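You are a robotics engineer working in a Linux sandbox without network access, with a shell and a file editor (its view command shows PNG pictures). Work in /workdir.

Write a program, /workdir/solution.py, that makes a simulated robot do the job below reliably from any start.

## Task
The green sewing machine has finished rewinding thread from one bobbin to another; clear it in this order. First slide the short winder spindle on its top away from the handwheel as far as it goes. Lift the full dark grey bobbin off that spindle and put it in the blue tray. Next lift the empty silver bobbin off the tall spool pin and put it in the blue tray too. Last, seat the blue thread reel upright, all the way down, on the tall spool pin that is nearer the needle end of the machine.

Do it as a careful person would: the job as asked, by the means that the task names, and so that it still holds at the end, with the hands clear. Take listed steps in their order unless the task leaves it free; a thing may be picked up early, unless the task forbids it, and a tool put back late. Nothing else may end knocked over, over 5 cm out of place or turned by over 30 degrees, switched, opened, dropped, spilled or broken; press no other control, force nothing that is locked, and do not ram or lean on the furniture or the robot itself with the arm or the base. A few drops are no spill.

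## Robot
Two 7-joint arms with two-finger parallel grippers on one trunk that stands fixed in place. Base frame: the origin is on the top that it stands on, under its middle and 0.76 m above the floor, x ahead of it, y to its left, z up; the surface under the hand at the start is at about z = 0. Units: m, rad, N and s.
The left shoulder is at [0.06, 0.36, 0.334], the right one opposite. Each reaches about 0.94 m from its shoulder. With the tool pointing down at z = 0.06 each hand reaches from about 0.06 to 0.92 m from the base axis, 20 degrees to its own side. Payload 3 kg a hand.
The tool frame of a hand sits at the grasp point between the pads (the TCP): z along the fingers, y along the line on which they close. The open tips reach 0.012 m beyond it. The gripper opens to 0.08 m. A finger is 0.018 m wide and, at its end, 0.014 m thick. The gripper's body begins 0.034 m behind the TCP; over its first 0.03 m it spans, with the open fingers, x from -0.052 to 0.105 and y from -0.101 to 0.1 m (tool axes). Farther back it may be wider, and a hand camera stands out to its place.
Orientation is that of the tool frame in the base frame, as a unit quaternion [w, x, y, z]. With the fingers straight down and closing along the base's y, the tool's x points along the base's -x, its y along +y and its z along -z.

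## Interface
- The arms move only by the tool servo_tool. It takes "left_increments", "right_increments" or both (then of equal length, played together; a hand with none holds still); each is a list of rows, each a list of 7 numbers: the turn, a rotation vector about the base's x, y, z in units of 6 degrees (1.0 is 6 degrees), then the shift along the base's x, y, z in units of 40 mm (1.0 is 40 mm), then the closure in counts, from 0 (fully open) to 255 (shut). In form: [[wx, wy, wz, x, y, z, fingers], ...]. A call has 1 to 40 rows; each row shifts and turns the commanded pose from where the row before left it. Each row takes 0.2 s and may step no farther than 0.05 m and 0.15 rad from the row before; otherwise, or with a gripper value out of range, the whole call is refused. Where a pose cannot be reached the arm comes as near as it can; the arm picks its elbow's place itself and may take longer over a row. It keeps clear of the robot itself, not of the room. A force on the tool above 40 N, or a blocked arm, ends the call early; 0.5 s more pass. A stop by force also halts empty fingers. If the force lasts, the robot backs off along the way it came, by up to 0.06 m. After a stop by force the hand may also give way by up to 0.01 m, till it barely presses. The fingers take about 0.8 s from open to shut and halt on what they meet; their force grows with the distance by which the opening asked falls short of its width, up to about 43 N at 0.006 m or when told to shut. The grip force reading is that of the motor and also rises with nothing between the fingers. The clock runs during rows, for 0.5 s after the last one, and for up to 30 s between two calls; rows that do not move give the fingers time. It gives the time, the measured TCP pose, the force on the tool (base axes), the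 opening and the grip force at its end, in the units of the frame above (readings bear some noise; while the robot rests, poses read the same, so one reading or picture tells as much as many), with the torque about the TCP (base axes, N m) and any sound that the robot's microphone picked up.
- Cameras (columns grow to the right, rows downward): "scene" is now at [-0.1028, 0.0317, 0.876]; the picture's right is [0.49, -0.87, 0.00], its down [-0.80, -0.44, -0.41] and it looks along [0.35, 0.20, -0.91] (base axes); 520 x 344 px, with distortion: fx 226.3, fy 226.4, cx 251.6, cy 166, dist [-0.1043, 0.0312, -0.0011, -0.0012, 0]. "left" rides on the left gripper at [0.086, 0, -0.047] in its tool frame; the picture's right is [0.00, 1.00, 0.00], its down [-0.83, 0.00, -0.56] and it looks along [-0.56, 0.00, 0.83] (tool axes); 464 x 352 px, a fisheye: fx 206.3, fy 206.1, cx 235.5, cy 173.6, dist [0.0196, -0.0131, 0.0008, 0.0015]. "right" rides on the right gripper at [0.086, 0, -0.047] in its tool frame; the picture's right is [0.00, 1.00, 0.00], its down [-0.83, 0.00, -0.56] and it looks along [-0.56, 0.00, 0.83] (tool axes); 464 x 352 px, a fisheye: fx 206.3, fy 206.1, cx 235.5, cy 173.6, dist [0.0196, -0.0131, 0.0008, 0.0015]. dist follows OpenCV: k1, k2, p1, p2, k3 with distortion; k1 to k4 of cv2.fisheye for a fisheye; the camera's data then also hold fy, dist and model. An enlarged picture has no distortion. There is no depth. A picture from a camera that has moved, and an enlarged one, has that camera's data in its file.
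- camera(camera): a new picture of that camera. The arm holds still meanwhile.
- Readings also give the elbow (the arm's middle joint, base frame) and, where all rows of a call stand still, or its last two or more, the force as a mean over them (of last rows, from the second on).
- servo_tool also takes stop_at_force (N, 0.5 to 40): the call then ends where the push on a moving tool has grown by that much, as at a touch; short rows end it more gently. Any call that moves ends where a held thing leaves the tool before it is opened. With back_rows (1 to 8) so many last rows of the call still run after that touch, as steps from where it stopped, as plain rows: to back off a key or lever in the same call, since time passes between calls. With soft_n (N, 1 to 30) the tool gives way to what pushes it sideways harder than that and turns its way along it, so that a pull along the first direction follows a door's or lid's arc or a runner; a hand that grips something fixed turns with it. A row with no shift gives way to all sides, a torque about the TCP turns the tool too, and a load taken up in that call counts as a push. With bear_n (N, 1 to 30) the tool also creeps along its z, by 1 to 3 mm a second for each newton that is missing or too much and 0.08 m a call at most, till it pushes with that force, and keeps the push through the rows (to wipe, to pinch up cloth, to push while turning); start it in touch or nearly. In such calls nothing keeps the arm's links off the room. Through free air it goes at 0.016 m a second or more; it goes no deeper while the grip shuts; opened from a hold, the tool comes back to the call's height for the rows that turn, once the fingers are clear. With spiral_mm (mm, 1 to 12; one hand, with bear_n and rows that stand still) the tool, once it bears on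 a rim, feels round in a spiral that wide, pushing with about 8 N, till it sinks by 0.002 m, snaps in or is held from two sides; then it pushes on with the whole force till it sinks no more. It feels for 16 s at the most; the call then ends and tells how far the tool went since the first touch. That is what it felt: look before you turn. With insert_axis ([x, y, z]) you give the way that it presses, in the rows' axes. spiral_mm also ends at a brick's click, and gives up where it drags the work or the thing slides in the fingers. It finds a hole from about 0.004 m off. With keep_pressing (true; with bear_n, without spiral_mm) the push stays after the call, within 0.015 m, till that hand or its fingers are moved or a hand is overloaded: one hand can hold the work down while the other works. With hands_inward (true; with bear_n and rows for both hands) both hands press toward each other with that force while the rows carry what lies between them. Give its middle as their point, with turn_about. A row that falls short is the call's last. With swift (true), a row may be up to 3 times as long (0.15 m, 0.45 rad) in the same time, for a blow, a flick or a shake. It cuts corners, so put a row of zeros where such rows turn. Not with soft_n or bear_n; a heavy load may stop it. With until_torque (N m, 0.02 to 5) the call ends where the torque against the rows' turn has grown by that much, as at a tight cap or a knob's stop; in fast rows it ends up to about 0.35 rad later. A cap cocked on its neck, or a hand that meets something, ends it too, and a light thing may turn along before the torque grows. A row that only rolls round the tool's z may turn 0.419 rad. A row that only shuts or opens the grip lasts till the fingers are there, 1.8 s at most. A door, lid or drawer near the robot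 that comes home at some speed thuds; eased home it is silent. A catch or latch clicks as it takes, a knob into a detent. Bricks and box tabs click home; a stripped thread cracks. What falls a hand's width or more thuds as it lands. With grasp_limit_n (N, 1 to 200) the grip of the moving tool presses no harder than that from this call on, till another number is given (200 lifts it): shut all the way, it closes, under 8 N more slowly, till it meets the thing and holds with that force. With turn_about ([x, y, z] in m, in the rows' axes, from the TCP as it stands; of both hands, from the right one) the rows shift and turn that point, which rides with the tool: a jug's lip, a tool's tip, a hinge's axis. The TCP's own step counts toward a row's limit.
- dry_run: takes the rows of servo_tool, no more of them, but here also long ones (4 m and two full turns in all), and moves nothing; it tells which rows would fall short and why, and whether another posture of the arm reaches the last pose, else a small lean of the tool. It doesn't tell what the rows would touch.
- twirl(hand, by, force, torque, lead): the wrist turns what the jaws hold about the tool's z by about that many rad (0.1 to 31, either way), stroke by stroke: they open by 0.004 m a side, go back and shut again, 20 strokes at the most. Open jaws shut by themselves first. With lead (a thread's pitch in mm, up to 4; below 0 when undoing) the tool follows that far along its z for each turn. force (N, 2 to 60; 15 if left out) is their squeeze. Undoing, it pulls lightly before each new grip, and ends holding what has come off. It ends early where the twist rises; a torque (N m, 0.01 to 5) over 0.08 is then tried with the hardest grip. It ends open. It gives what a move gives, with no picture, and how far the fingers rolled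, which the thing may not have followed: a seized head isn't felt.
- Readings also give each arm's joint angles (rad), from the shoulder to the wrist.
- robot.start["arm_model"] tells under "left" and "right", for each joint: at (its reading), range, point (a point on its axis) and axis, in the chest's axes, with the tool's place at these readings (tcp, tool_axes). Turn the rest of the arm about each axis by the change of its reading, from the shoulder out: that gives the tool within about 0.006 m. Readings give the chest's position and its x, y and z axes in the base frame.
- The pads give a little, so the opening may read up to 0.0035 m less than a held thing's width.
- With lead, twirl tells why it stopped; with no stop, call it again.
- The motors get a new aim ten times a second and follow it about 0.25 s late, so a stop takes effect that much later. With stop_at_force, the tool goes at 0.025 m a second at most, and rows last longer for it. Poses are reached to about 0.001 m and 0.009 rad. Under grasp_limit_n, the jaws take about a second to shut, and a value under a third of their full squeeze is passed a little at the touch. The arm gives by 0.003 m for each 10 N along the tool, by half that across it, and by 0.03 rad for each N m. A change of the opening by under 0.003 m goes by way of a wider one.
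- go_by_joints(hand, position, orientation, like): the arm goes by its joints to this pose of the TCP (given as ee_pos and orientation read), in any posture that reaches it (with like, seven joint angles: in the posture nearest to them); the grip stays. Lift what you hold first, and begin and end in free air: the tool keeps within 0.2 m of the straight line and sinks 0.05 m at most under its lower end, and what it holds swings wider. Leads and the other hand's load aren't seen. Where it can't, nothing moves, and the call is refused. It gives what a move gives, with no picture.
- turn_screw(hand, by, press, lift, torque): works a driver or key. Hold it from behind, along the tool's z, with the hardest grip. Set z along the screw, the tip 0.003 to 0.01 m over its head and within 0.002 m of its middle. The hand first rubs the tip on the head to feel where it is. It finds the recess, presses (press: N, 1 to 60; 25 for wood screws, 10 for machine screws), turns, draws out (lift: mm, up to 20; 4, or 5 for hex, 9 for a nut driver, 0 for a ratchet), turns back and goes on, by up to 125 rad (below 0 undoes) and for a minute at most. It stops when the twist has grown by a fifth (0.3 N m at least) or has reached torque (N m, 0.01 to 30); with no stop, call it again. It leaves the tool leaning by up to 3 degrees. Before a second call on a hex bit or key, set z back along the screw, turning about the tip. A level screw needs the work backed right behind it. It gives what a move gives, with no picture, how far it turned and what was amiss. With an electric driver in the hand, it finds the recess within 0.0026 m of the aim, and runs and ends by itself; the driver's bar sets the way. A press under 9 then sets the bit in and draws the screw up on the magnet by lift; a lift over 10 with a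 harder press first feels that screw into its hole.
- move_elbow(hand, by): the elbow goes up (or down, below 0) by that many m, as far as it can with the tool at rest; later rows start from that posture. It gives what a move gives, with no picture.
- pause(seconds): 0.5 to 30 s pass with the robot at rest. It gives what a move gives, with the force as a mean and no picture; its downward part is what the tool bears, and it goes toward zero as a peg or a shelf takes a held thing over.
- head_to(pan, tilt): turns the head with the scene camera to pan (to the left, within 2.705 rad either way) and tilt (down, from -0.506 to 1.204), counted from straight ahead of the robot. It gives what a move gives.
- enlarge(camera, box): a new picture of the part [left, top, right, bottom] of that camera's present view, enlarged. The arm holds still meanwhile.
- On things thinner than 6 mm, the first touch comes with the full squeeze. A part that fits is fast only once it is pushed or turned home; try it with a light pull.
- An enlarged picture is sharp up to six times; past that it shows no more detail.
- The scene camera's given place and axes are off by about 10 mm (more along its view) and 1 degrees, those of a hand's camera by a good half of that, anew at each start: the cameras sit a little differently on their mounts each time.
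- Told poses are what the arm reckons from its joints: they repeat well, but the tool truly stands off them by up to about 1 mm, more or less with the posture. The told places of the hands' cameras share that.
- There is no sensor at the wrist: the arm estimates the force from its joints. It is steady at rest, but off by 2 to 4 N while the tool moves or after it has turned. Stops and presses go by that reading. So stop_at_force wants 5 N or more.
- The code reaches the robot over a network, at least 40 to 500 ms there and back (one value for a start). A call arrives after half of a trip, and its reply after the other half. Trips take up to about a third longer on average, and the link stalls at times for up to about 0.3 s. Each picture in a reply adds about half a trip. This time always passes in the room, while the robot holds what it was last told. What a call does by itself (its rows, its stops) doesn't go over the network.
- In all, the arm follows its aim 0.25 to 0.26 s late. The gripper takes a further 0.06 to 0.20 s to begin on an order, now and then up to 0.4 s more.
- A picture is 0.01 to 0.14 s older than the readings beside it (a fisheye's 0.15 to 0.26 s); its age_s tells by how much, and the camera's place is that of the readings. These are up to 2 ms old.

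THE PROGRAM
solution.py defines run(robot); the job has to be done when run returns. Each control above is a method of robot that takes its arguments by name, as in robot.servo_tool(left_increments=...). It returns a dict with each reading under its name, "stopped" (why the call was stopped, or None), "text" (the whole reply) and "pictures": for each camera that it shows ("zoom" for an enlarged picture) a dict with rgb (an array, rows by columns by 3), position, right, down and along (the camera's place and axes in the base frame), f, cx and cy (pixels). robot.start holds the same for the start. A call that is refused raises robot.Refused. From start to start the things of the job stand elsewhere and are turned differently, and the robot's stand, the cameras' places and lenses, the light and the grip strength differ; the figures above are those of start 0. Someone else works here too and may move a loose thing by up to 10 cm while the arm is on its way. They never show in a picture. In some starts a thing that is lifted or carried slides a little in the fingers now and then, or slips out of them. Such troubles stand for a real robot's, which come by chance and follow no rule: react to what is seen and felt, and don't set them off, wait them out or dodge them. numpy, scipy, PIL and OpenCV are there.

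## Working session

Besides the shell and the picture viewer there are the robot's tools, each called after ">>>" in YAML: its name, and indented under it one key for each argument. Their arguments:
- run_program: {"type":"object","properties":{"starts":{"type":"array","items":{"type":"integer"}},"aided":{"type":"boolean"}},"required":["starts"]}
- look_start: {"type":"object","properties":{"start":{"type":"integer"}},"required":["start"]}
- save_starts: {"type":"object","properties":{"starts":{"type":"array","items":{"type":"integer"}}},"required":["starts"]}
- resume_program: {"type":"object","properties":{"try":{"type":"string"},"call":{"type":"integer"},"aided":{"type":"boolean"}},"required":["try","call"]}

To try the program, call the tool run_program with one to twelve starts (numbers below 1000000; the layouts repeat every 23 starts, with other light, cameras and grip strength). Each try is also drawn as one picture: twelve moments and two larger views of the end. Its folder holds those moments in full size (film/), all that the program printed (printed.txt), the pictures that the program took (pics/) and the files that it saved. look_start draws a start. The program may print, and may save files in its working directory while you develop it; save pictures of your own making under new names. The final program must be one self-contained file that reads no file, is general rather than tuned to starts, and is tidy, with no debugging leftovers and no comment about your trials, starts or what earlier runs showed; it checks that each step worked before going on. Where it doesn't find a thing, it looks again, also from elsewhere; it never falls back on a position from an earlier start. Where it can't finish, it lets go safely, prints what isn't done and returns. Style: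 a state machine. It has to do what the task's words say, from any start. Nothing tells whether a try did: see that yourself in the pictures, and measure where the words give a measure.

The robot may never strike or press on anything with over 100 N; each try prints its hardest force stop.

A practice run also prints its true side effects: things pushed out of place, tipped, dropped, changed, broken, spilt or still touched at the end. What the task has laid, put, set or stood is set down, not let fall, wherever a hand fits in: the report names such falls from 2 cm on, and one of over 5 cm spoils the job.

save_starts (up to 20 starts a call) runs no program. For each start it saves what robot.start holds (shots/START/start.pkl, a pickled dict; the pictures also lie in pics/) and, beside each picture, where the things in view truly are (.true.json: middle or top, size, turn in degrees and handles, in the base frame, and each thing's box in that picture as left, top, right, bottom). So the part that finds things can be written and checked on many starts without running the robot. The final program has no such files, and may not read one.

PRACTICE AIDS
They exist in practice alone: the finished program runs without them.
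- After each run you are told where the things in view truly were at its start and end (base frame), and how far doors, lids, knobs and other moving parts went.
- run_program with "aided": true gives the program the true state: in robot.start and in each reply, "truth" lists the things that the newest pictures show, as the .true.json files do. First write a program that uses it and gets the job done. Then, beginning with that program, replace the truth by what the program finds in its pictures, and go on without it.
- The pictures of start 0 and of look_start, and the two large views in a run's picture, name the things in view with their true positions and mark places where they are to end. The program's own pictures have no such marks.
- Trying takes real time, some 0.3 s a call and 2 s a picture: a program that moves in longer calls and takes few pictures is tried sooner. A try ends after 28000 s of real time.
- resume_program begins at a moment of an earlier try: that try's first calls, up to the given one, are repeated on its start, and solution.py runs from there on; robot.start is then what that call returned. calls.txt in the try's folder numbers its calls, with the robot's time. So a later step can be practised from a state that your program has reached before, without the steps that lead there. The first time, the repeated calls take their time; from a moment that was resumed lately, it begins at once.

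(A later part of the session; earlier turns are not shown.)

>>> run_program:
  starts: [1000,1001,1002,1003,1004,1005,1006,1007,1008,1009,1010,1011]

```text
start 1000: the program ran to its end; ended at 201 s after 131 calls; force stops 0; side effects: none; picture: runs/051_start1000/film.png
truly, at the start (base frame, m): bobbin middle [0.312, 0.229, 0.287], turned 0.0 degrees; blue bobbin tray top [0.18, 0.07, 0.003], turned 85.0 degrees; empty bobbin middle [0.34, 0.402, 0.285], turned 0.0 degrees; thread reel middle [0.039, 0.188, 0.028], turned 106.0 degrees; green sewing machine left spool pin top [0.34, 0.402, 0.279], turned -90.0 degrees; green sewing machine carry grip middle [0.318, 0.338, 0.28], turned to -0.0 degrees (shut 0.0, open 90.0); green sewing machine winder shaft middle [0.312, 0.229, 0.283], turned to 0.0 degrees (shut 0.0, open 360.0); green sewing machine tension dial middle [0.265, 0.433, 0.228], turned to 60.0 degrees (shut 0.0, open 180.0); green sewing machine handwheel middle [0.32, 0.187, 0.218], turned to -0.0 degrees (shut 0.0, open 360.0); green sewing machine stitch length slider middle [0.264, 0.279, 0.223], slid to 0.022 (shut 0.0, open 0.033); green sewing machine plug middle [0.528, 0.02, 0.1], turned -90.0 degrees
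truly, at the end (base frame, m): bobbin middle [0.198, 0.049, 0.01], turned 106.0 degrees; blue bobbin tray top [0.18, 0.07, 0.003], turned 85.0 degrees; empty bobbin middle [0.182, 0.085, 0.01], turned -23.0 degrees; thread reel middle [0.34, 0.402, 0.307], turned 157.0 degrees; green sewing machine left spool pin top [0.34, 0.402, 0.279], turned -90.0 degrees; green sewing machine presser foot lever middle [0.383, 0.492, 0.151], turned to 69.9 degrees (shut 0.0, open 70.0); green sewing machine carry grip middle [0.318, 0.338, 0.28], turned to -0.0 degrees (shut 0.0, open 90.0); lid middle [0.515, 0.69, 0.069], turned -90.0 degrees; green sewing machine tension dial middle [0.266, 0.433, 0.228], turned to 60.0 degrees (shut 0.0, open 180.0); green sewing machine needle bar middle [0.297, 0.49, 0.131], slid to 0.0003 (shut 0.0, open 0.028); button jar middle [0.515, 0.69, 0.037], turned -90.0 degrees; green sewing machine presser foot middle [0.31, 0.494, 0.111], slid to 0.007 (shut 0.0, open 0.007)
truly, parts that move: green sewing machine carry grip turns from 0 (shut) to 90 (open) degrees: -0 at the start, -0 to -0 on the way, -0 at the end; green sewing machine winder shaft turns from 0 (shut) to 360 (open) degrees: 0 at the start, -9.5 to 0 on the way, -2.9 at the end; green sewing machine tension dial turns from 0 (shut) to 180 (open) degrees: 60 at the start, 60 to 60 on the way, 60 at the end; green sewing machine handwheel turns from 0 (shut) to 360 (open) degrees: -0 at the start, -0 to -0 on the way, 0 at the end; green sewing machine stitch length slider slides from 0 (shut) to 33 (open) mm: 22 at the start, 22 to 22 on the way, 22 at the end; green sewing machine presser foot lever turns from 0 (shut) to 70 (open) degrees: 70 at the start, 69.9 to 70 on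 the way, 69.9 at the end; green sewing machine presser foot slides from 0 (shut) to 7 (open) mm: 7 at the start, 7 to 7 on the way, 7 at the end; green sewing machine stitch dial turns from 0 (shut) to 250 (open) degrees: 0 at the start, 0 to 0 on the way, 0 at the end
done: slide the winder spindle to its stop
done: put the full bobbin in the tray
done: put the empty bobbin in the tray
done: seat the thread reel on its spool pin

start 1001: the program ran to its end; ended at 230 s after 139 calls; force stops 0; side effects: none; picture: runs/051_start1001/film.png
truly, at the start (base frame, m): bobbin middle [0.362, 0.179, 0.287], turned 0.0 degrees; blue bobbin tray top [0.23, 0.02, 0.003], turned 85.0 degrees; empty bobbin middle [0.39, 0.352, 0.285], turned 0.0 degrees; thread reel middle [0.112, 0.205, 0.028], turned 21.0 degrees; green sewing machine left spool pin top [0.39, 0.352, 0.279], turned -90.0 degrees; green sewing machine carry grip middle [0.368, 0.288, 0.28], turned to -0.0 degrees (shut 0.0, open 90.0); green sewing machine tension dial middle [0.315, 0.383, 0.228], turned to 60.0 degrees (shut 0.0, open 180.0); green sewing machine handwheel middle [0.37, 0.137, 0.218], turned to -0.0 degrees (shut 0.0, open 360.0); green sewing machine stitch length slider middle [0.314, 0.229, 0.223], slid to 0.022 (shut 0.0, open 0.033)
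truly, at the end (base frame, m): bobbin middle [0.228, 0.038, 0.01], turned -105.0 degrees; blue bobbin tray top [0.23, 0.02, 0.003], turned 85.0 degrees; empty bobbin middle [0.24, -0.001, 0.01], turned 6.0 degrees; thread reel middle [0.39, 0.353, 0.307], turned 93.0 degrees; green sewing machine left spool pin top [0.39, 0.352, 0.279], turned -90.0 degrees; green sewing machine presser foot lever middle [0.433, 0.442, 0.151], turned to 69.8 degrees (shut 0.0, open 70.0); lid middle [0.565, 0.64, 0.069], turned -90.0 degrees; green sewing machine tension dial middle [0.315, 0.383, 0.228], turned to 60.0 degrees (shut 0.0, open 180.0); green sewing machine carry grip middle [0.368, 0.288, 0.28], turned to -0.0 degrees (shut 0.0, open 90.0); thread cone middle [0.485, 0.67, 0.048], turned 0.0 degrees; button jar middle [0.565, 0.64, 0.037], turned -90.0 degrees; green sewing machine presser foot middle [0.36, 0.444, 0.111], slid to 0.007 (shut 0.0, open 0.007)
truly, parts that move: green sewing machine carry grip turns from 0 (shut) to 90 (open) degrees: -0 at the start, -0 to -0 on the way, -0 at the end; green sewing machine tension dial turns from 0 (shut) to 180 (open) degrees: 60 at the start, 60 to 60 on the way, 60 at the end; green sewing machine handwheel turns from 0 (shut) to 360 (open) degrees: -0 at the start, -0 to -0 on the way, -0 at the end; green sewing machine stitch length slider slides from 0 (shut) to 33 (open) mm: 22 at the start, 22 to 22 on the way, 22 at the end; green sewing machine stitch dial turns from 0 (shut) to 250 (open) degrees: 0 at the start, 0 to 0 on the way, 0 at the end; green sewing machine reverse lever slides from 0 (shut) to 12 (open) mm: -0 at the start, -0 to -0 on the way, -0 at the end; green sewing machine bobbin cover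 slides from 0 (shut) to 27 (open) mm: 0 at the start, 0 to 0 on the way, 0 at the end; green sewing machine bobbin winder slides from 0 (shut) to 11 (open) mm: 11 at the start, -0 to 11 on the way, -0 at the end
done: slide the winder spindle to its stop
done: put the full bobbin in the tray
done: put the empty bobbin in the tray
done: seat the thread reel on its spool pin

start 1002: the program ran to its end; ended at 363 s after 321 calls; force stops 0; side effects: bobbin bare tipped; picture: runs/051_start1002/film.png
truly, at the start (base frame, m): bobbin middle [0.362, 0.179, 0.287], turned 0.0 degrees; blue bobbin tray top [0.23, 0.02, 0.003], turned 85.0 degrees; empty bobbin middle [0.39, 0.352, 0.285], turned 0.0 degrees; thread reel middle [0.108, 0.072, 0.028], turned 113.0 degrees; green sewing machine left spool pin top [0.39, 0.352, 0.279], turned -90.0 degrees; green sewing machine carry grip middle [0.368, 0.288, 0.28], turned to -0.0 degrees (shut 0.0, open 90.0); green sewing machine handwheel middle [0.37, 0.137, 0.218], turned to -0.0 degrees (shut 0.0, open 360.0); green sewing machine tension dial middle [0.315, 0.383, 0.228], turned to 60.0 degrees (shut 0.0, open 180.0); green sewing machine stitch length slider middle [0.314, 0.229, 0.223], slid to 0.022 (shut 0.0, open 0.033); green sewing machine run button middle [0.318, 0.383, 0.203], slid to -0.0 (shut 0.0, open 0.003); green sewing machine stitch dial middle [0.31, 0.224, 0.135], turned to 0.0 degrees (shut 0.0, open 250.0); green sewing machine middle [0.367, 0.336, 0.172], turned -90.0 degrees; green sewing machine reverse lever middle [0.309, 0.168, 0.102], slid to -0.0 (shut 0.0, open 0.012)
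truly, at the end (base frame, m): green sewing machine bobbin winder middle [0.362, 0.19, 0.278], slid to 0.0 (shut 0.0, open 0.011); bobbin middle [0.245, 0.001, 0.01], turned 110.0 degrees; blue bobbin tray top [0.23, 0.02, 0.003], turned 85.0 degrees; thread reel middle [0.389, 0.352, 0.307], turned 111.0 degrees; green sewing machine left spool pin top [0.39, 0.352, 0.279], turned -90.0 degrees; green sewing machine presser foot lever middle [0.433, 0.442, 0.151], turned to 69.8 degrees (shut 0.0, open 70.0); lid middle [0.565, 0.64, 0.069], turned -90.0 degrees; green sewing machine tension dial middle [0.316, 0.383, 0.228], turned to 60.0 degrees (shut 0.0, open 180.0); green sewing machine carry grip middle [0.368, 0.287, 0.28], turned to -0.0 degrees (shut 0.0, open 90.0); thread cone middle [0.485, 0.67, 0.048], turned 0.0 degrees; button jar middle [0.565, 0.64, 0.037], turned -90.0 degrees
truly, parts that move: green sewing machine carry grip turns from 0 (shut) to 90 (open) degrees: -0 at the start, -0 to -0 on the way, -0 at the end; green sewing machine handwheel turns from 0 (shut) to 360 (open) degrees: -0 at the start, -0 to -0 on the way, -0 at the end; green sewing machine tension dial turns from 0 (shut) to 180 (open) degrees: 60 at the start, 60 to 60 on the way, 60 at the end; green sewing machine stitch length slider slides from 0 (shut) to 33 (open) mm: 22 at the start, 22 to 22 on the way, 22 at the end; green sewing machine run button slides from 0 (shut) to 3 (open) mm: -0 at the start, -0 to -0 on the way, -0 at the end; green sewing machine stitch dial turns from 0 (shut) to 250 (open) degrees: 0 at the start, 0 to 0 on the way, 0 at the end; green sewing machine reverse lever slides from 0 (shut) to 12 (open) mm: -0 at the start, -0 to -0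 on the way, -0 at the end; green sewing machine bobbin cover slides from 0 (shut) to 27 (open) mm: 0 at the start, 0 to 0 on the way, 0 at the end
done: slide the winder spindle to its stop
done: put the full bobbin in the tray
stow_bobbin: the empty bobbin is no longer between the fingers
the empty bobbin is not to be seen
done: seat the thread reel on its spool pin
not done: put the empty bobbin in the tray

start 1003: the program ran to its end; ended at 271 s after 162 calls; force stops 0; side effects: none; picture: runs/051_start1003/film.png
truly, at the start (base frame, m): green sewing machine bobbin winder middle [0.362, 0.129, 0.278], slid to 0.011 (shut 0.0, open 0.011); bobbin middle [0.362, 0.129, 0.287], turned 0.0 degrees; blue bobbin tray top [0.23, -0.03, 0.003], turned 85.0 degrees; empty bobbin middle [0.39, 0.302, 0.285], turned 0.0 degrees; thread reel middle [0.207, 0.231, 0.028], turned 150.0 degrees; green sewing machine left spool pin top [0.39, 0.302, 0.279], turned -90.0 degrees; green sewing machine tension dial middle [0.315, 0.333, 0.228], turned to 60.0 degrees (shut 0.0, open 180.0); green sewing machine carry grip middle [0.368, 0.238, 0.28], turned to -0.0 degrees (shut 0.0, open 90.0); green sewing machine presser foot lever middle [0.433, 0.392, 0.151], turned to 70.0 degrees (shut 0.0, open 70.0); green sewing machine handwheel middle [0.37, 0.087, 0.218], turned to -0.0 degrees (shut 0.0, open 360.0); green sewing machine stitch length slider middle [0.314, 0.179, 0.223], slid to 0.022 (shut 0.0, open 0.033)
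truly, at the end (base frame, m): green sewing machine bobbin winder middle [0.362, 0.14, 0.278], slid to 0.0 (shut 0.0, open 0.011); bobbin middle [0.248, -0.049, 0.01], turned 85.0 degrees; blue bobbin tray top [0.23, -0.03, 0.003], turned 85.0 degrees; empty bobbin middle [0.233, -0.013, 0.01], turned -25.0 degrees; thread reel middle [0.39, 0.302, 0.307], turned -97.0 degrees; green sewing machine left spool pin top [0.39, 0.302, 0.279], turned -90.0 degrees; lid middle [0.565, 0.59, 0.069], turned -90.0 degrees; green sewing machine presser foot lever middle [0.433, 0.392, 0.151], turned to 69.8 degrees (shut 0.0, open 70.0); thread cone middle [0.485, 0.62, 0.048], turned 0.0 degrees; button jar middle [0.565, 0.59, 0.037], turned -90.0 degrees; green sewing machine tension dial middle [0.316, 0.333, 0.228], turned to 60.0 degrees (shut 0.0, open 180.0); green sewing machine carry grip middle [0.368, 0.238, 0.28], turned to -0.0 degrees (shut 0.0, open 90.0); thread reel middle [0.545, 0.71, 0.028], turned 0.0 degrees
truly, parts that move: green sewing machine bobbin winder slides from 0 (shut) to 11 (open) mm: 11 at the start, -0 to 11 on the way, 0 at the end; green sewing machine tension dial turns from 0 (shut) to 180 (open) degrees: 60 at the start, 60 to 60 on the way, 60 at the end; green sewing machine carry grip turns from 0 (shut) to 90 (open) degrees: -0 at the start, -0 to -0 on the way, -0 at the end; green sewing machine presser foot lever turns from 0 (shut) to 70 (open) degrees: 70 at the start, 69.8 to 70 on the way, 69.8 at the end; green sewing machine handwheel turns from 0 (shut) to 360 (open) degrees: -0 at the start, -0 to -0 on the way, 0 at the end; green sewing machine stitch length slider slides from 0 (shut) to 33 (open) mm: 22 at the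 start, 22 to 22 on the way, 22 at the end; green sewing machine stitch dial turns from 0 (shut) to 250 (open) degrees: 0 at the start, 0 to 0 on the way, 0 at the end; green sewing machine reverse lever slides from 0 (shut) to 12 (open) mm: -0 at the start, -0 to -0 on the way, -0 at the end
done: slide the winder spindle to its stop
done: put the full bobbin in the tray
done: put the empty bobbin in the tray
done: seat the thread reel on its spool pin

start 1004: the program ran to its end; ended at 211 s after 132 calls; force stops 0; side effects: none; picture: runs/051_start1004/film.png
truly, at the start (base frame, m): green sewing machine bobbin winder middle [0.362, 0.179, 0.278], slid to 0.011 (shut 0.0, open 0.011); bobbin middle [0.362, 0.179, 0.287], turned 0.0 degrees; blue bobbin tray top [0.23, 0.02, 0.003], turned 85.0 degrees; empty bobbin middle [0.39, 0.352, 0.285], turned 0.0 degrees; thread reel middle [0.16, 0.197, 0.028], turned 45.0 degrees; green sewing machine left spool pin top [0.39, 0.352, 0.279], turned -90.0 degrees; green sewing machine handwheel middle [0.37, 0.137, 0.218], turned to -0.0 degrees (shut 0.0, open 360.0); green sewing machine carry grip middle [0.368, 0.288, 0.28], turned to -0.0 degrees (shut 0.0, open 90.0); green sewing machine stitch length slider middle [0.314, 0.229, 0.223], slid to 0.022 (shut 0.0, open 0.033); green sewing machine tension dial middle [0.315, 0.383, 0.228], turned to 60.0 degrees (shut 0.0, open 180.0); green sewing machine presser foot lever middle [0.433, 0.442, 0.151], turned to 70.0 degrees (shut 0.0, open 70.0); green sewing machine stitch dial middle [0.31, 0.224, 0.135], turned to 0.0 degrees (shut 0.0, open 250.0)
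truly, at the end (base frame, m): bobbin middle [0.248, 0.002, 0.01], turned 85.0 degrees; blue bobbin tray top [0.23, 0.02, 0.003], turned 85.0 degrees; empty bobbin middle [0.226, 0.038, 0.01], turned 165.0 degrees; thread reel middle [0.39, 0.352, 0.307], turned 136.0 degrees; green sewing machine left spool pin top [0.39, 0.352, 0.279], turned -90.0 degrees; green sewing machine presser foot lever middle [0.433, 0.442, 0.151], turned to 69.9 degrees (shut 0.0, open 70.0); lid middle [0.565, 0.64, 0.069], turned -90.0 degrees; green sewing machine tension dial middle [0.316, 0.383, 0.228], turned to 60.0 degrees (shut 0.0, open 180.0); green sewing machine carry grip middle [0.368, 0.288, 0.28], turned to -0.0 degrees (shut 0.0, open 90.0); thread cone middle [0.485, 0.67, 0.048], turned 0.0 degrees; button jar middle [0.565, 0.64, 0.037], turned -90.0 degrees; green sewing machine presser foot middle [0.36, 0.444, 0.111], slid to 0.007 (shut 0.0, open 0.007)
truly, parts that move: green sewing machine bobbin winder slides from 0 (shut) to 11 (open) mm: 11 at the start, -0 to 11 on the way, -0 at the end; green sewing machine handwheel turns from 0 (shut) to 360 (open) degrees: -0 at the start, -0 to -0 on the way, 0 at the end; green sewing machine carry grip turns from 0 (shut) to 90 (open) degrees: -0 at the start, -0 to -0 on the way, -0 at the end; green sewing machine stitch length slider slides from 0 (shut) to 33 (open) mm: 22 at the start, 22 to 22 on the way, 22 at the end; green sewing machine tension dial turns from 0 (shut) to 180 (open) degrees: 60 at the start, 60 to 60 on the way, 60 at the end; green sewing machine presser foot lever turns from 0 (shut) to 70 (open) degrees: 70 at the start, 69.9 to 70 on the way, 69.9 at the end; green sewing machine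 stitch dial turns from 0 (shut) to 250 (open) degrees: 0 at the start, 0 to 0 on the way, 0 at the end; green sewing machine presser foot slides from 0 (shut) to 7 (open) mm: 7 at the start, 7 to 7 on the way, 7 at the end
done: slide the winder spindle to its stop
done: put the full bobbin in the tray
done: put the empty bobbin in the tray
done: seat the thread reel on its spool pin

start 1005: the program ran to its end; ended at 205 s after 130 calls; force stops 0; side effects: none; picture: runs/051_start1005/film.png
truly, at the start (base frame, m): bobbin middle [0.362, 0.229, 0.287], turned 0.0 degrees; blue bobbin tray top [0.23, 0.07, 0.003], turned 85.0 degrees; empty bobbin middle [0.39, 0.402, 0.285], turned 0.0 degrees; thread reel middle [0.038, 0.176, 0.028], turned 24.0 degrees; green sewing machine left spool pin top [0.39, 0.402, 0.279], turned -90.0 degrees; green sewing machine handwheel middle [0.37, 0.187, 0.218], turned to -0.0 degrees (shut 0.0, open 360.0); green sewing machine carry grip middle [0.368, 0.338, 0.28], turned to -0.0 degrees (shut 0.0, open 90.0); green sewing machine tension dial middle [0.315, 0.433, 0.228], turned to 60.0 degrees (shut 0.0, open 180.0); green sewing machine stitch length slider middle [0.314, 0.279, 0.223], slid to 0.022 (shut 0.0, open 0.033); green sewing machine run button middle [0.318, 0.433, 0.203], slid to -0.0 (shut 0.0, open 0.003); green sewing machine presser foot lever middle [0.433, 0.492, 0.151], turned to 70.0 degrees (shut 0.0, open 70.0)
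truly, at the end (base frame, m): bobbin middle [0.246, 0.051, 0.01], turned 86.0 degrees; blue bobbin tray top [0.23, 0.07, 0.003], turned 85.0 degrees; empty bobbin middle [0.214, 0.09, 0.01], turned 176.0 degrees; thread reel middle [0.39, 0.402, 0.307], turned 90.0 degrees; green sewing machine left spool pin top [0.39, 0.402, 0.279], turned -90.0 degrees; green sewing machine presser foot lever middle [0.433, 0.492, 0.151], turned to 69.8 degrees (shut 0.0, open 70.0); green sewing machine carry grip middle [0.368, 0.337, 0.28], turned to -0.0 degrees (shut 0.0, open 90.0); green sewing machine tension dial middle [0.316, 0.433, 0.228], turned to 60.0 degrees (shut 0.0, open 180.0); lid middle [0.565, 0.69, 0.069], turned -90.0 degrees; button jar middle [0.565, 0.69, 0.037], turned -90.0 degrees; thread cone middle [0.485, 0.72, 0.048], turned 0.0 degrees; green sewing machine winder shaft middle [0.362, 0.24, 0.283], turned to -5.6 degrees (shut 0.0, open 360.0); green sewing machine middle [0.367, 0.385, 0.172], turned -90.0 degrees
truly, parts that move: green sewing machine handwheel turns from 0 (shut) to 360 (open) degrees: -0 at the start, -0 to -0 on the way, 0 at the end; green sewing machine carry grip turns from 0 (shut) to 90 (open) degrees: -0 at the start, -0 to -0 on the way, -0 at the end; green sewing machine tension dial turns from 0 (shut) to 180 (open) degrees: 60 at the start, 60 to 60 on the way, 60 at the end; green sewing machine stitch length slider slides from 0 (shut) to 33 (open) mm: 22 at the start, 22 to 22 on the way, 22 at the end; green sewing machine run button slides from 0 (shut) to 3 (open) mm: -0 at the start, -0 to -0 on the way, -0 at the end; green sewing machine presser foot lever turns from 0 (shut) to 70 (open) degrees: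 70 at the start, 69.8 to 70 on the way, 69.8 at the end; green sewing machine stitch dial turns from 0 (shut) to 250 (open) degrees: 0 at the start, 0 to 0 on the way, 0 at the end; green sewing machine reverse lever slides from 0 (shut) to 12 (open) mm: -0 at the start, -0 to -0 on the way, -0 at the end
done: slide the winder spindle to its stop
done: put the full bobbin in the tray
done: put the empty bobbin in the tray
done: seat the thread reel on its spool pin

start 1006: the program ran to its end; ended at 280 s after 161 calls; force stops 0; side effects: none; picture: runs/051_start1006/film.png
truly, at the start (base frame, m): green sewing machine bobbin winder middle [0.312, 0.229, 0.278], slid to 0.011 (shut 0.0, open 0.011); bobbin middle [0.312, 0.229, 0.287], turned 0.0 degrees; blue bobbin tray top [0.18, 0.07, 0.003], turned 85.0 degrees; empty bobbin middle [0.34, 0.402, 0.285], turned 0.0 degrees; thread reel middle [0.061, 0.221, 0.028], turned 172.0 degrees; green sewing machine left spool pin top [0.34, 0.402, 0.279], turned -90.0 degrees; green sewing machine carry grip middle [0.318, 0.338, 0.28], turned to -0.0 degrees (shut 0.0, open 90.0); green sewing machine tension dial middle [0.265, 0.433, 0.228], turned to 60.0 degrees (shut 0.0, open 180.0); green sewing machine winder shaft middle [0.312, 0.229, 0.283], turned to 0.0 degrees (shut 0.0, open 360.0); green sewing machine handwheel middle [0.32, 0.187, 0.218], turned to -0.0 degrees (shut 0.0, open 360.0); green sewing machine presser foot lever middle [0.383, 0.492, 0.151], turned to 70.0 degrees (shut 0.0, open 70.0); green sewing machine stitch length slider middle [0.264, 0.279, 0.223], slid to 0.022 (shut 0.0, open 0.033); green sewing machine plug middle [0.528, 0.02, 0.1],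 turned -90.0 degrees; green sewing machine middle [0.317, 0.386, 0.172], turned -90.0 degrees; iron plug middle [0.528, -0.12, 0.1], turned -90.0 degrees
truly, at the end (base frame, m): bobbin middle [0.196, 0.051, 0.01], turned 87.0 degrees; blue bobbin tray top [0.18, 0.07, 0.003], turned 85.0 degrees; empty bobbin middle [0.178, 0.088, 0.01], turned -24.0 degrees; thread reel middle [0.34, 0.402, 0.307], turned -153.0 degrees; green sewing machine left spool pin top [0.34, 0.402, 0.279], turned -90.0 degrees; green sewing machine presser foot lever middle [0.383, 0.492, 0.151], turned to 69.8 degrees (shut 0.0, open 70.0); green sewing machine carry grip middle [0.318, 0.338, 0.28], turned to -0.0 degrees (shut 0.0, open 90.0); lid middle [0.515, 0.69, 0.069], turned -90.0 degrees; green sewing machine tension dial middle [0.265, 0.433, 0.228], turned to 60.0 degrees (shut 0.0, open 180.0); green sewing machine needle bar middle [0.297, 0.49, 0.131], slid to 0.0006 (shut 0.0, open 0.028); button jar middle [0.515, 0.69, 0.037], turned -90.0 degrees; green sewing machine presser foot middle [0.31, 0.494, 0.111], slid to 0.007 (shut 0.0, open 0.007)
truly, parts that move: green sewing machine bobbin winder slides from 0 (shut) to 11 (open) mm: 11 at the start, -0 to 11 on the way, 0 at the end; green sewing machine carry grip turns from 0 (shut) to 90 (open) degrees: -0 at the start, -0 to -0 on the way, -0 at the end; green sewing machine tension dial turns from 0 (shut) to 180 (open) degrees: 60 at the start, 60 to 60 on the way, 60 at the end; green sewing machine winder shaft turns from 0 (shut) to 360 (open) degrees: 0 at the start, -0.4 to 8.8 on the way, 8.8 at the end; green sewing machine handwheel turns from 0 (shut) to 360 (open) degrees: -0 at the start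, -0 to -0 on the way, 0 at the end; green sewing machine presser foot lever turns from 0 (shut) to 70 (open) degrees: 70 at the start, 69.8 to 70 on the way, 69.8 at the end; green sewing machine stitch length slider slides from 0 (shut) to 33 (open) mm: 22 at the start, 22 to 22 on the way, 22 at the end; green sewing machine stitch dial turns from 0 (shut) to 250 (open) degrees: 0 at the start, 0 to 0 on the way, 0 at the end
done: slide the winder spindle to its stop
done: put the full bobbin in the tray
done: put the empty bobbin in the tray
done: seat the thread reel on its spool pin

start 1007: the program ran to its end; ended at 266 s after 140 calls; force stops 0; side effects: none; picture: runs/051_start1007/film.png
truly, at the start (base frame, m): bobbin middle [0.362, 0.229, 0.287], turned 0.0 degrees; blue bobbin tray top [0.23, 0.07, 0.003], turned 85.0 degrees; empty bobbin middle [0.39, 0.402, 0.285], turned 0.0 degrees; thread reel middle [0.066, 0.202, 0.028], turned -108.0 degrees; green sewing machine left spool pin top [0.39, 0.402, 0.279], turned -90.0 degrees; green sewing machine carry grip middle [0.368, 0.338, 0.28], turned to -0.0 degrees (shut 0.0, open 90.0); green sewing machine tension dial middle [0.315, 0.433, 0.228], turned to 60.0 degrees (shut 0.0, open 180.0); green sewing machine run button middle [0.318, 0.433, 0.203], slid to -0.0 (shut 0.0, open 0.003); green sewing machine stitch length slider middle [0.314, 0.279, 0.223], slid to 0.022 (shut 0.0, open 0.033); green sewing machine handwheel middle [0.37, 0.187, 0.218], turned to -0.0 degrees (shut 0.0, open 360.0); green sewing machine middle [0.367, 0.386, 0.172], turned -90.0 degrees; green sewing machine presser foot middle [0.36, 0.494, 0.111], slid to 0.007 (shut 0.0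, open 0.007)
truly, at the end (base frame, m): bobbin middle [0.245, 0.05, 0.01], turned 85.0 degrees; blue bobbin tray top [0.23, 0.07, 0.003], turned 85.0 degrees; empty bobbin middle [0.214, 0.089, 0.01], turned 176.0 degrees; thread reel middle [0.39, 0.402, 0.307], turned -33.0 degrees; green sewing machine left spool pin top [0.39, 0.402, 0.279], turned -90.0 degrees; green sewing machine presser foot lever middle [0.433, 0.492, 0.151], turned to 69.9 degrees (shut 0.0, open 70.0); green sewing machine carry grip middle [0.368, 0.338, 0.28], turned to -0.0 degrees (shut 0.0, open 90.0); green sewing machine tension dial middle [0.315, 0.433, 0.228], turned to 60.0 degrees (shut 0.0, open 180.0); lid middle [0.565, 0.69, 0.069], turned -90.0 degrees; green sewing machine presser foot middle [0.36, 0.494, 0.111], slid to 0.007 (shut 0.0, open 0.007); button jar middle [0.565, 0.69, 0.037], turned -90.0 degrees; thread cone middle [0.485, 0.72, 0.048], turned 0.0 degrees; green sewing machine winder shaft middle [0.362, 0.24, 0.283], turned to -16.2 degrees (shut 0.0, open 360.0); green sewing machine middle [0.367, 0.386, 0.172], turned -90.0 degrees
truly, parts that move: green sewing machine carry grip turns from 0 (shut) to 90 (open) degrees: -0 at the start, -0 to -0 on the way, -0 at the end; green sewing machine tension dial turns from 0 (shut) to 180 (open) degrees: 60 at the start, 60 to 60 on the way, 60 at the end; green sewing machine run button slides from 0 (shut) to 3 (open) mm: -0 at the start, -0 to -0 on the way, -0 at the end; green sewing machine stitch length slider slides from 0 (shut) to 33 (open) mm: 22 at the start, 22 to 22 on the way, 22 at the end; green sewing machine handwheel turns from 0 (shut) to 360 (open) degrees: -0 at the start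, -0 to -0 on the way, 0 at the end; green sewing machine presser foot slides from 0 (shut) to 7 (open) mm: 7 at the start, 7 to 7 on the way, 7 at the end; green sewing machine stitch dial turns from 0 (shut) to 250 (open) degrees: 0 at the start, 0 to 0 on the way, 0 at the end; green sewing machine bobbin cover slides from 0 (shut) to 27 (open) mm: 0 at the start, 0 to 0 on the way, 0 at the end
done: slide the winder spindle to its stop
done: put the full bobbin in the tray
done: put the empty bobbin in the tray
done: seat the thread reel on its spool pin

start 1008: the program ran to its end; ended at 366 s after 323 calls; force stops 0; side effects: bobbin bare tipped; picture: runs/051_start1008/film.png
truly, at the start (base frame, m): bobbin middle [0.312, 0.229, 0.287], turned 0.0 degrees; blue bobbin tray top [0.18, 0.07, 0.003], turned 85.0 degrees; empty bobbin middle [0.34, 0.402, 0.285], turned 0.0 degrees; thread reel middle [0.28, 0.107, 0.028], turned -61.0 degrees; green sewing machine left spool pin top [0.34, 0.402, 0.279], turned -90.0 degrees; green sewing machine carry grip middle [0.318, 0.338, 0.28], turned to -0.0 degrees (shut 0.0, open 90.0); green sewing machine tension dial middle [0.265, 0.433, 0.228], turned to 60.0 degrees (shut 0.0, open 180.0); green sewing machine stitch length slider middle [0.264, 0.279, 0.223], slid to 0.022 (shut 0.0, open 0.033); green sewing machine handwheel middle [0.32, 0.187, 0.218], turned to -0.0 degrees (shut 0.0, open 360.0); green sewing machine middle [0.317, 0.386, 0.172], turned -90.0 degrees
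truly, at the end (base frame, m): green sewing machine bobbin winder middle [0.312, 0.24, 0.278], slid to 0.0 (shut 0.0, open 0.011); bobbin middle [0.181, 0.086, 0.01], turned 89.0 degrees; blue bobbin tray top [0.18, 0.07, 0.003], turned 85.0 degrees; empty bobbin middle [0.418, 0.074, 0.009], turned -7.0 degrees; thread reel middle [0.341, 0.402, 0.307], turned -6.0 degrees; green sewing machine left spool pin top [0.34, 0.402, 0.279], turned -90.0 degrees; green sewing machine presser foot lever middle [0.383, 0.492, 0.151], turned to 69.8 degrees (shut 0.0, open 70.0); green sewing machine carry grip middle [0.318, 0.338, 0.28], turned to -0.0 degrees (shut 0.0, open 90.0); lid middle [0.515, 0.69, 0.069], turned -90.0 degrees; green sewing machine tension dial middle [0.265, 0.433, 0.228], turned to 60.0 degrees (shut 0.0, open 180.0); button jar middle [0.515, 0.69, 0.037], turned -90.0 degrees
truly, parts that move: green sewing machine carry grip turns from 0 (shut) to 90 (open) degrees: -0 at the start, -0 to -0 on the way, -0 at the end; green sewing machine tension dial turns from 0 (shut) to 180 (open) degrees: 60 at the start, 60 to 60 on the way, 60 at the end; green sewing machine stitch length slider slides from 0 (shut) to 33 (open) mm: 22 at the start, 22 to 22 on the way, 22 at the end; green sewing machine handwheel turns from 0 (shut) to 360 (open) degrees: -0 at the start, -0 to -0 on the way, 0 at the end; green sewing machine stitch dial turns from 0 (shut) to 250 (open) degrees: 0 at the start, 0 to 0 on the way, 0 at the end; green sewing machine reverse lever slides from 0 (shut) to 12 (open) mm: -0 at the start, -0 to -0 on the way, -0 at the end; green sewing machine bobbin cover slides from 0 (shut) to 27 (open) mm: 0 at the start, 0 to 0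 on the way, 0 at the end; green sewing machine bobbin winder slides from 0 (shut) to 11 (open) mm: 11 at the start, -0 to 11 on the way, 0 at the end
done: slide the winder spindle to its stop
done: put the full bobbin in the tray
stow_bobbin: the empty bobbin is no longer between the fingers
the empty bobbin is not to be seen
done: seat the thread reel on its spool pin
not done: put the empty bobbin in the tray

start 1009: the program ran to its end; ended at 281 s after 168 calls; force stops 0; side effects: none; picture: runs/051_start1009/film.png
truly, at the start (base frame, m): bobbin middle [0.362, 0.179, 0.287], turned 0.0 degrees; blue bobbin tray top [0.23, 0.02, 0.003], turned 85.0 degrees; empty bobbin middle [0.39, 0.352, 0.285], turned 0.0 degrees; thread reel middle [0.151, 0.25, 0.028], turned 84.0 degrees; green sewing machine left spool pin top [0.39, 0.352, 0.279], turned -90.0 degrees; green sewing machine handwheel middle [0.37, 0.137, 0.218], turned to -0.0 degrees (shut 0.0, open 360.0); green sewing machine carry grip middle [0.368, 0.288, 0.28], turned to -0.0 degrees (shut 0.0, open 90.0); green sewing machine stitch length slider middle [0.314, 0.229, 0.223], slid to 0.022 (shut 0.0, open 0.033); green sewing machine tension dial middle [0.315, 0.383, 0.228], turned to 60.0 degrees (shut 0.0, open 180.0); green sewing machine stitch dial middle [0.31, 0.224, 0.135], turned to 0.0 degrees (shut 0.0, open 250.0)
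truly, at the end (base frame, m): bobbin middle [0.248, -0.001, 0.01], turned 108.0 degrees; blue bobbin tray top [0.23, 0.02, 0.003], turned 85.0 degrees; empty bobbin middle [0.229, 0.036, 0.01], turned -152.0 degrees; thread reel middle [0.39, 0.352, 0.307], turned 157.0 degrees; green sewing machine left spool pin top [0.39, 0.352, 0.279], turned -90.0 degrees; green sewing machine presser foot lever middle [0.433, 0.442, 0.151], turned to 69.9 degrees (shut 0.0, open 70.0); lid middle [0.565, 0.64, 0.069], turned -90.0 degrees; green sewing machine tension dial middle [0.315, 0.383, 0.228], turned to 60.0 degrees (shut 0.0, open 180.0); green sewing machine carry grip middle [0.368, 0.288, 0.28], turned to -0.0 degrees (shut 0.0, open 90.0); thread cone middle [0.485, 0.67, 0.048], turned 0.0 degrees; button jar middle [0.565, 0.64, 0.037], turned -90.0 degrees
truly, parts that move: green sewing machine handwheel turns from 0 (shut) to 360 (open) degrees: -0 at the start, -0 to -0 on the way, 0 at the end; green sewing machine carry grip turns from 0 (shut) to 90 (open) degrees: -0 at the start, -0 to -0 on the way, -0 at the end; green sewing machine stitch length slider slides from 0 (shut) to 33 (open) mm: 22 at the start, 22 to 22 on the way, 22 at the end; green sewing machine tension dial turns from 0 (shut) to 180 (open) degrees: 60 at the start, 60 to 60 on the way, 60 at the end; green sewing machine stitch dial turns from 0 (shut) to 250 (open) degrees: 0 at the start, 0 to 0 on the way, 0 at the end; green sewing machine reverse lever slides from 0 (shut) to 12 (open) mm: -0 at the start, -0 to -0 on the way, -0 at the end; green sewing machine bobbin cover slides from 0 (shut) to 27 (open) mm: 0 at the start, 0 to 0 on the way, 0 at the end; green sewing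 machine bobbin winder slides from 0 (shut) to 11 (open) mm: 11 at the start, -0 to 11 on the way, -0 at the end
done: slide the winder spindle to its stop
done: put the full bobbin in the tray
done: put the empty bobbin in the tray
done: seat the thread reel on its spool pin

start 1010: the program ran to its end; ended at 303 s after 164 calls; force stops 0; side effects: none; picture: runs/051_start1010/film.png
truly, at the start (base frame, m): bobbin middle [0.312, 0.229, 0.287], turned 0.0 degrees; blue bobbin tray top [0.18, 0.07, 0.003], turned 85.0 degrees; empty bobbin middle [0.34, 0.402, 0.285], turned 0.0 degrees; thread reel middle [0.064, 0.063, 0.028], turned 131.0 degrees; green sewing machine left spool pin top [0.34, 0.402, 0.279], turned -90.0 degrees; green sewing machine carry grip middle [0.318, 0.338, 0.28], turned to -0.0 degrees (shut 0.0, open 90.0); green sewing machine tension dial middle [0.265, 0.433, 0.228], turned to 60.0 degrees (shut 0.0, open 180.0); green sewing machine presser foot lever middle [0.383, 0.492, 0.151], turned to 70.0 degrees (shut 0.0, open 70.0); green sewing machine stitch length slider middle [0.264, 0.279, 0.223], slid to 0.022 (shut 0.0, open 0.033); green sewing machine handwheel middle [0.32, 0.187, 0.218], turned to -0.0 degrees (shut 0.0, open 360.0); green sewing machine presser foot middle [0.31, 0.494, 0.111], slid to 0.007 (shut 0.0, open 0.007); green sewing machine middle [0.317, 0.386, 0.172], turned -90.0 degrees
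truly, at the end (base frame, m): bobbin middle [0.199, 0.051, 0.01], turned 85.0 degrees; blue bobbin tray top [0.18, 0.07, 0.003], turned 85.0 degrees; empty bobbin middle [0.183, 0.087, 0.01], turned -24.0 degrees; thread reel middle [0.34, 0.402, 0.307], turned 66.0 degrees; green sewing machine left spool pin top [0.34, 0.402, 0.279], turned -90.0 degrees; green sewing machine presser foot lever middle [0.383, 0.492, 0.151], turned to 69.8 degrees (shut 0.0, open 70.0); green sewing machine carry grip middle [0.318, 0.338, 0.28], turned to -0.0 degrees (shut 0.0, open 90.0); lid middle [0.515, 0.69, 0.069], turned -90.0 degrees; green sewing machine tension dial middle [0.266, 0.433, 0.228], turned to 60.0 degrees (shut 0.0, open 180.0); button jar middle [0.515, 0.69, 0.037], turned -90.0 degrees; green sewing machine presser foot middle [0.31, 0.494, 0.111], slid to 0.007 (shut 0.0, open 0.007)
truly, parts that move: green sewing machine carry grip turns from 0 (shut) to 90 (open) degrees: -0 at the start, -0 to -0 on the way, -0 at the end; green sewing machine tension dial turns from 0 (shut) to 180 (open) degrees: 60 at the start, 60 to 60 on the way, 60 at the end; green sewing machine presser foot lever turns from 0 (shut) to 70 (open) degrees: 70 at the start, 69.8 to 70 on the way, 69.8 at the end; green sewing machine stitch length slider slides from 0 (shut) to 33 (open) mm: 22 at the start, 22 to 22 on the way, 22 at the end; green sewing machine handwheel turns from 0 (shut) to 360 (open) degrees: -0 at the start, -0 to -0 on the way, 0 at the end; green sewing machine presser foot slides from 0 (shut) to 7 (open) mm: 7 at the start, 7 to 7 on the way, 7 at the end; green sewing machine stitch dial turns from 0 (shut) to 250 (open) degrees: 0 at the start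, 0 to 0 on the way, 0 at the end; green sewing machine reverse lever slides from 0 (shut) to 12 (open) mm: -0 at the start, -0 to -0 on the way, -0 at the end
done: slide the winder spindle to its stop
done: put the full bobbin in the tray
done: put the empty bobbin in the tray
done: seat the thread reel on its spool pin

start 1011: the program ran to its end; ended at 206 s after 131 calls; force stops 0; side effects: none; picture: runs/051_start1011/film.png
truly, at the start (base frame, m): bobbin middle [0.362, 0.179, 0.287], turned 0.0 degrees; blue bobbin tray top [0.23, 0.02, 0.003], turned 85.0 degrees; empty bobbin middle [0.39, 0.352, 0.285], turned 0.0 degrees; thread reel middle [0.137, 0.172, 0.028], turned -7.0 degrees; green sewing machine left spool pin top [0.39, 0.352, 0.279], turned -90.0 degrees; green sewing machine tension dial middle [0.315, 0.383, 0.228], turned to 60.0 degrees (shut 0.0, open 180.0); green sewing machine carry grip middle [0.368, 0.288, 0.28], turned to -0.0 degrees (shut 0.0, open 90.0); green sewing machine handwheel middle [0.37, 0.137, 0.218], turned to -0.0 degrees (shut 0.0, open 360.0); green sewing machine stitch length slider middle [0.314, 0.229, 0.223], slid to 0.022 (shut 0.0, open 0.033); green sewing machine middle [0.367, 0.336, 0.172], turned -90.0 degrees
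truly, at the end (base frame, m): bobbin middle [0.247, 0.001, 0.01], turned 105.0 degrees; blue bobbin tray top [0.23, 0.02, 0.003], turned 85.0 degrees; empty bobbin middle [0.224, 0.036, 0.01], turned 165.0 degrees; thread reel middle [0.39, 0.352, 0.307], turned 65.0 degrees; green sewing machine left spool pin top [0.39, 0.352, 0.279], turned -90.0 degrees; green sewing machine presser foot lever middle [0.433, 0.442, 0.151], turned to 69.9 degrees (shut 0.0, open 70.0); lid middle [0.565, 0.64, 0.069], turned -90.0 degrees; green sewing machine tension dial middle [0.315, 0.383, 0.228], turned to 60.0 degrees (shut 0.0, open 180.0); green sewing machine carry grip middle [0.368, 0.288, 0.28], turned to -0.0 degrees (shut 0.0, open 90.0); thread cone middle [0.485, 0.67, 0.048], turned 0.0 degrees; button jar middle [0.565, 0.64, 0.037], turned -90.0 degrees; green sewing machine presser foot middle [0.36, 0.444, 0.111], slid to 0.007 (shut 0.0, open 0.007)
truly, parts that move: green sewing machine tension dial turns from 0 (shut) to 180 (open) degrees: 60 at the start, 60 to 60 on the way, 60 at the end; green sewing machine carry grip turns from 0 (shut) to 90 (open) degrees: -0 at the start, -0 to -0 on the way, -0 at the end; green sewing machine handwheel turns from 0 (shut) to 360 (open) degrees: -0 at the start, -0 to -0 on the way, 0 at the end; green sewing machine stitch length slider slides from 0 (shut) to 33 (open) mm: 22 at the start, 22 to 22 on the way, 22 at the end; green sewing machine stitch dial turns from 0 (shut) to 250 (open) degrees: 0 at the start, 0 to 0 on the way, 0 at the end; green sewing machine reverse lever slides from 0 (shut) to 12 (open) mm: -0 at the start, -0 to -0 on the way, -0 at the end; green sewing machine bobbin cover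 slides from 0 (shut) to 27 (open) mm: 0 at the start, 0 to 0 on the way, 0 at the end; green sewing machine bobbin winder slides from 0 (shut) to 11 (open) mm: 11 at the start, -0 to 11 on the way, -0 at the end
done: slide the winder spindle to its stop
done: put the full bobbin in the tray
done: put the empty bobbin in the tray
done: seat the thread reel on its spool pin
```

```bash
cd /workdir && for r in 1002 1008; do echo == $r; ls runs/051_start$r | head -20; cat runs/051_start$r/printed.txt; sed -n 60,110p runs/051_start$r/calls.txt | cut -c1-200; done
```

```text
== 1002
calls.txt
film
film.png
pics
printed.txt
solution.py
done: slide the winder spindle to its stop
done: put the full bobbin in the tray
stow_bobbin: the empty bobbin is no longer between the fingers
the empty bobbin is not to be seen
done: seat the thread reel on its spool pin
not done: put the empty bobbin in the tray
60 89.6 s dry_run
61 90.8 s servo_tool
62 91.8 s servo_tool
63 92.8 s servo_tool
64 92.9 s enlarge
65 95.0 s servo_tool
66 98.4 s servo_tool
67 98.5 s enlarge
68 100.8 s servo_tool
69 102.4 s servo_tool
70 103.6 s servo_tool
71 107.6 s servo_tool
72 109.4 s servo_tool
73 110.8 s go_by_joints
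74 112.4 s go_by_joints
75 112.5 s dry_run
76 113.5 s servo_tool
77 113.6 s camera
78 114.4 s enlarge
79 115.5 s enlarge
80 119.5 s servo_tool
81 120.7 s servo_tool
82 120.8 s dry_run
83 124.8 s servo_tool
84 127.4 s go_by_joints
85 129.7 s go_by_joints
86 131.7 s go_by_joints
87 133.9 s go_by_joints
88 134.0 s dry_run
89 134.9 s servo_tool
90 135.1 s camera
91 137.7 s go_by_joints
92 137.8 s enlarge
93 140.6 s enlarge
94 143.1 s go_by_joints
95 143.2 s dry_run
96 144.4 s servo_tool
97 145.6 s servo_tool
98 146.6 s servo_tool
99 146.6 s enlarge
100 148.5 s servo_tool
101 151.7 s servo_tool
102 151.8 s enlarge
103 153.8 s servo_tool
104 155.6 s servo_tool
105 157.1 s servo_tool
106 158.0 s servo_tool
107 158.1 s dry_run
108 162.1 s servo_tool
109 164.2 s servo_tool
110 166.8 s go_by_joints
== 1008
calls.txt
film
film.png
pics
printed.txt
solution.py
done: slide the winder spindle to its stop
done: put the full bobbin in the tray
stow_bobbin: the empty bobbin is no longer between the fingers
the empty bobbin is not to be seen
done: seat the thread reel on its spool pin
not done: put the empty bobbin in the tray
60 89.5 s go_by_joints
61 90.9 s go_by_joints
62 91.0 s dry_run
63 92.2 s servo_tool
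64 93.2 s servo_tool
65 94.2 s servo_tool
66 94.3 s enlarge
67 96.2 s servo_tool
68 99.7 s servo_tool
69 99.8 s enlarge
70 101.7 s servo_tool
71 103.3 s servo_tool
72 104.5 s servo_tool
73 108.5 s servo_tool
74 110.6 s servo_tool
75 112.1 s go_by_joints
76 113.3 s go_by_joints
77 114.5 s go_by_joints
78 114.6 s dry_run
79 115.6 s servo_tool
80 115.7 s camera
81 116.6 s enlarge
82 117.5 s enlarge
83 121.1 s go_by_joints
84 122.6 s servo_tool
85 122.7 s dry_run
86 126.7 s servo_tool
87 128.3 s go_by_joints
88 130.6 s go_by_joints
89 133.3 s go_by_joints
90 136.3 s go_by_joints
91 136.4 s dry_run
92 137.4 s servo_tool
93 137.5 s camera
94 140.4 s go_by_joints
95 140.4 s enlarge
96 143.8 s enlarge
97 146.6 s go_by_joints
98 146.7 s dry_run
99 147.9 s servo_tool
100 149.1 s servo_tool
101 150.1 s servo_tool
102 150.2 s enlarge
103 152.3 s servo_tool
104 155.5 s servo_tool
105 155.6 s enlarge
106 157.6 s servo_tool
107 159.4 s servo_tool
108 160.8 s servo_tool
109 161.8 s servo_tool
110 161.9 s dry_run
```

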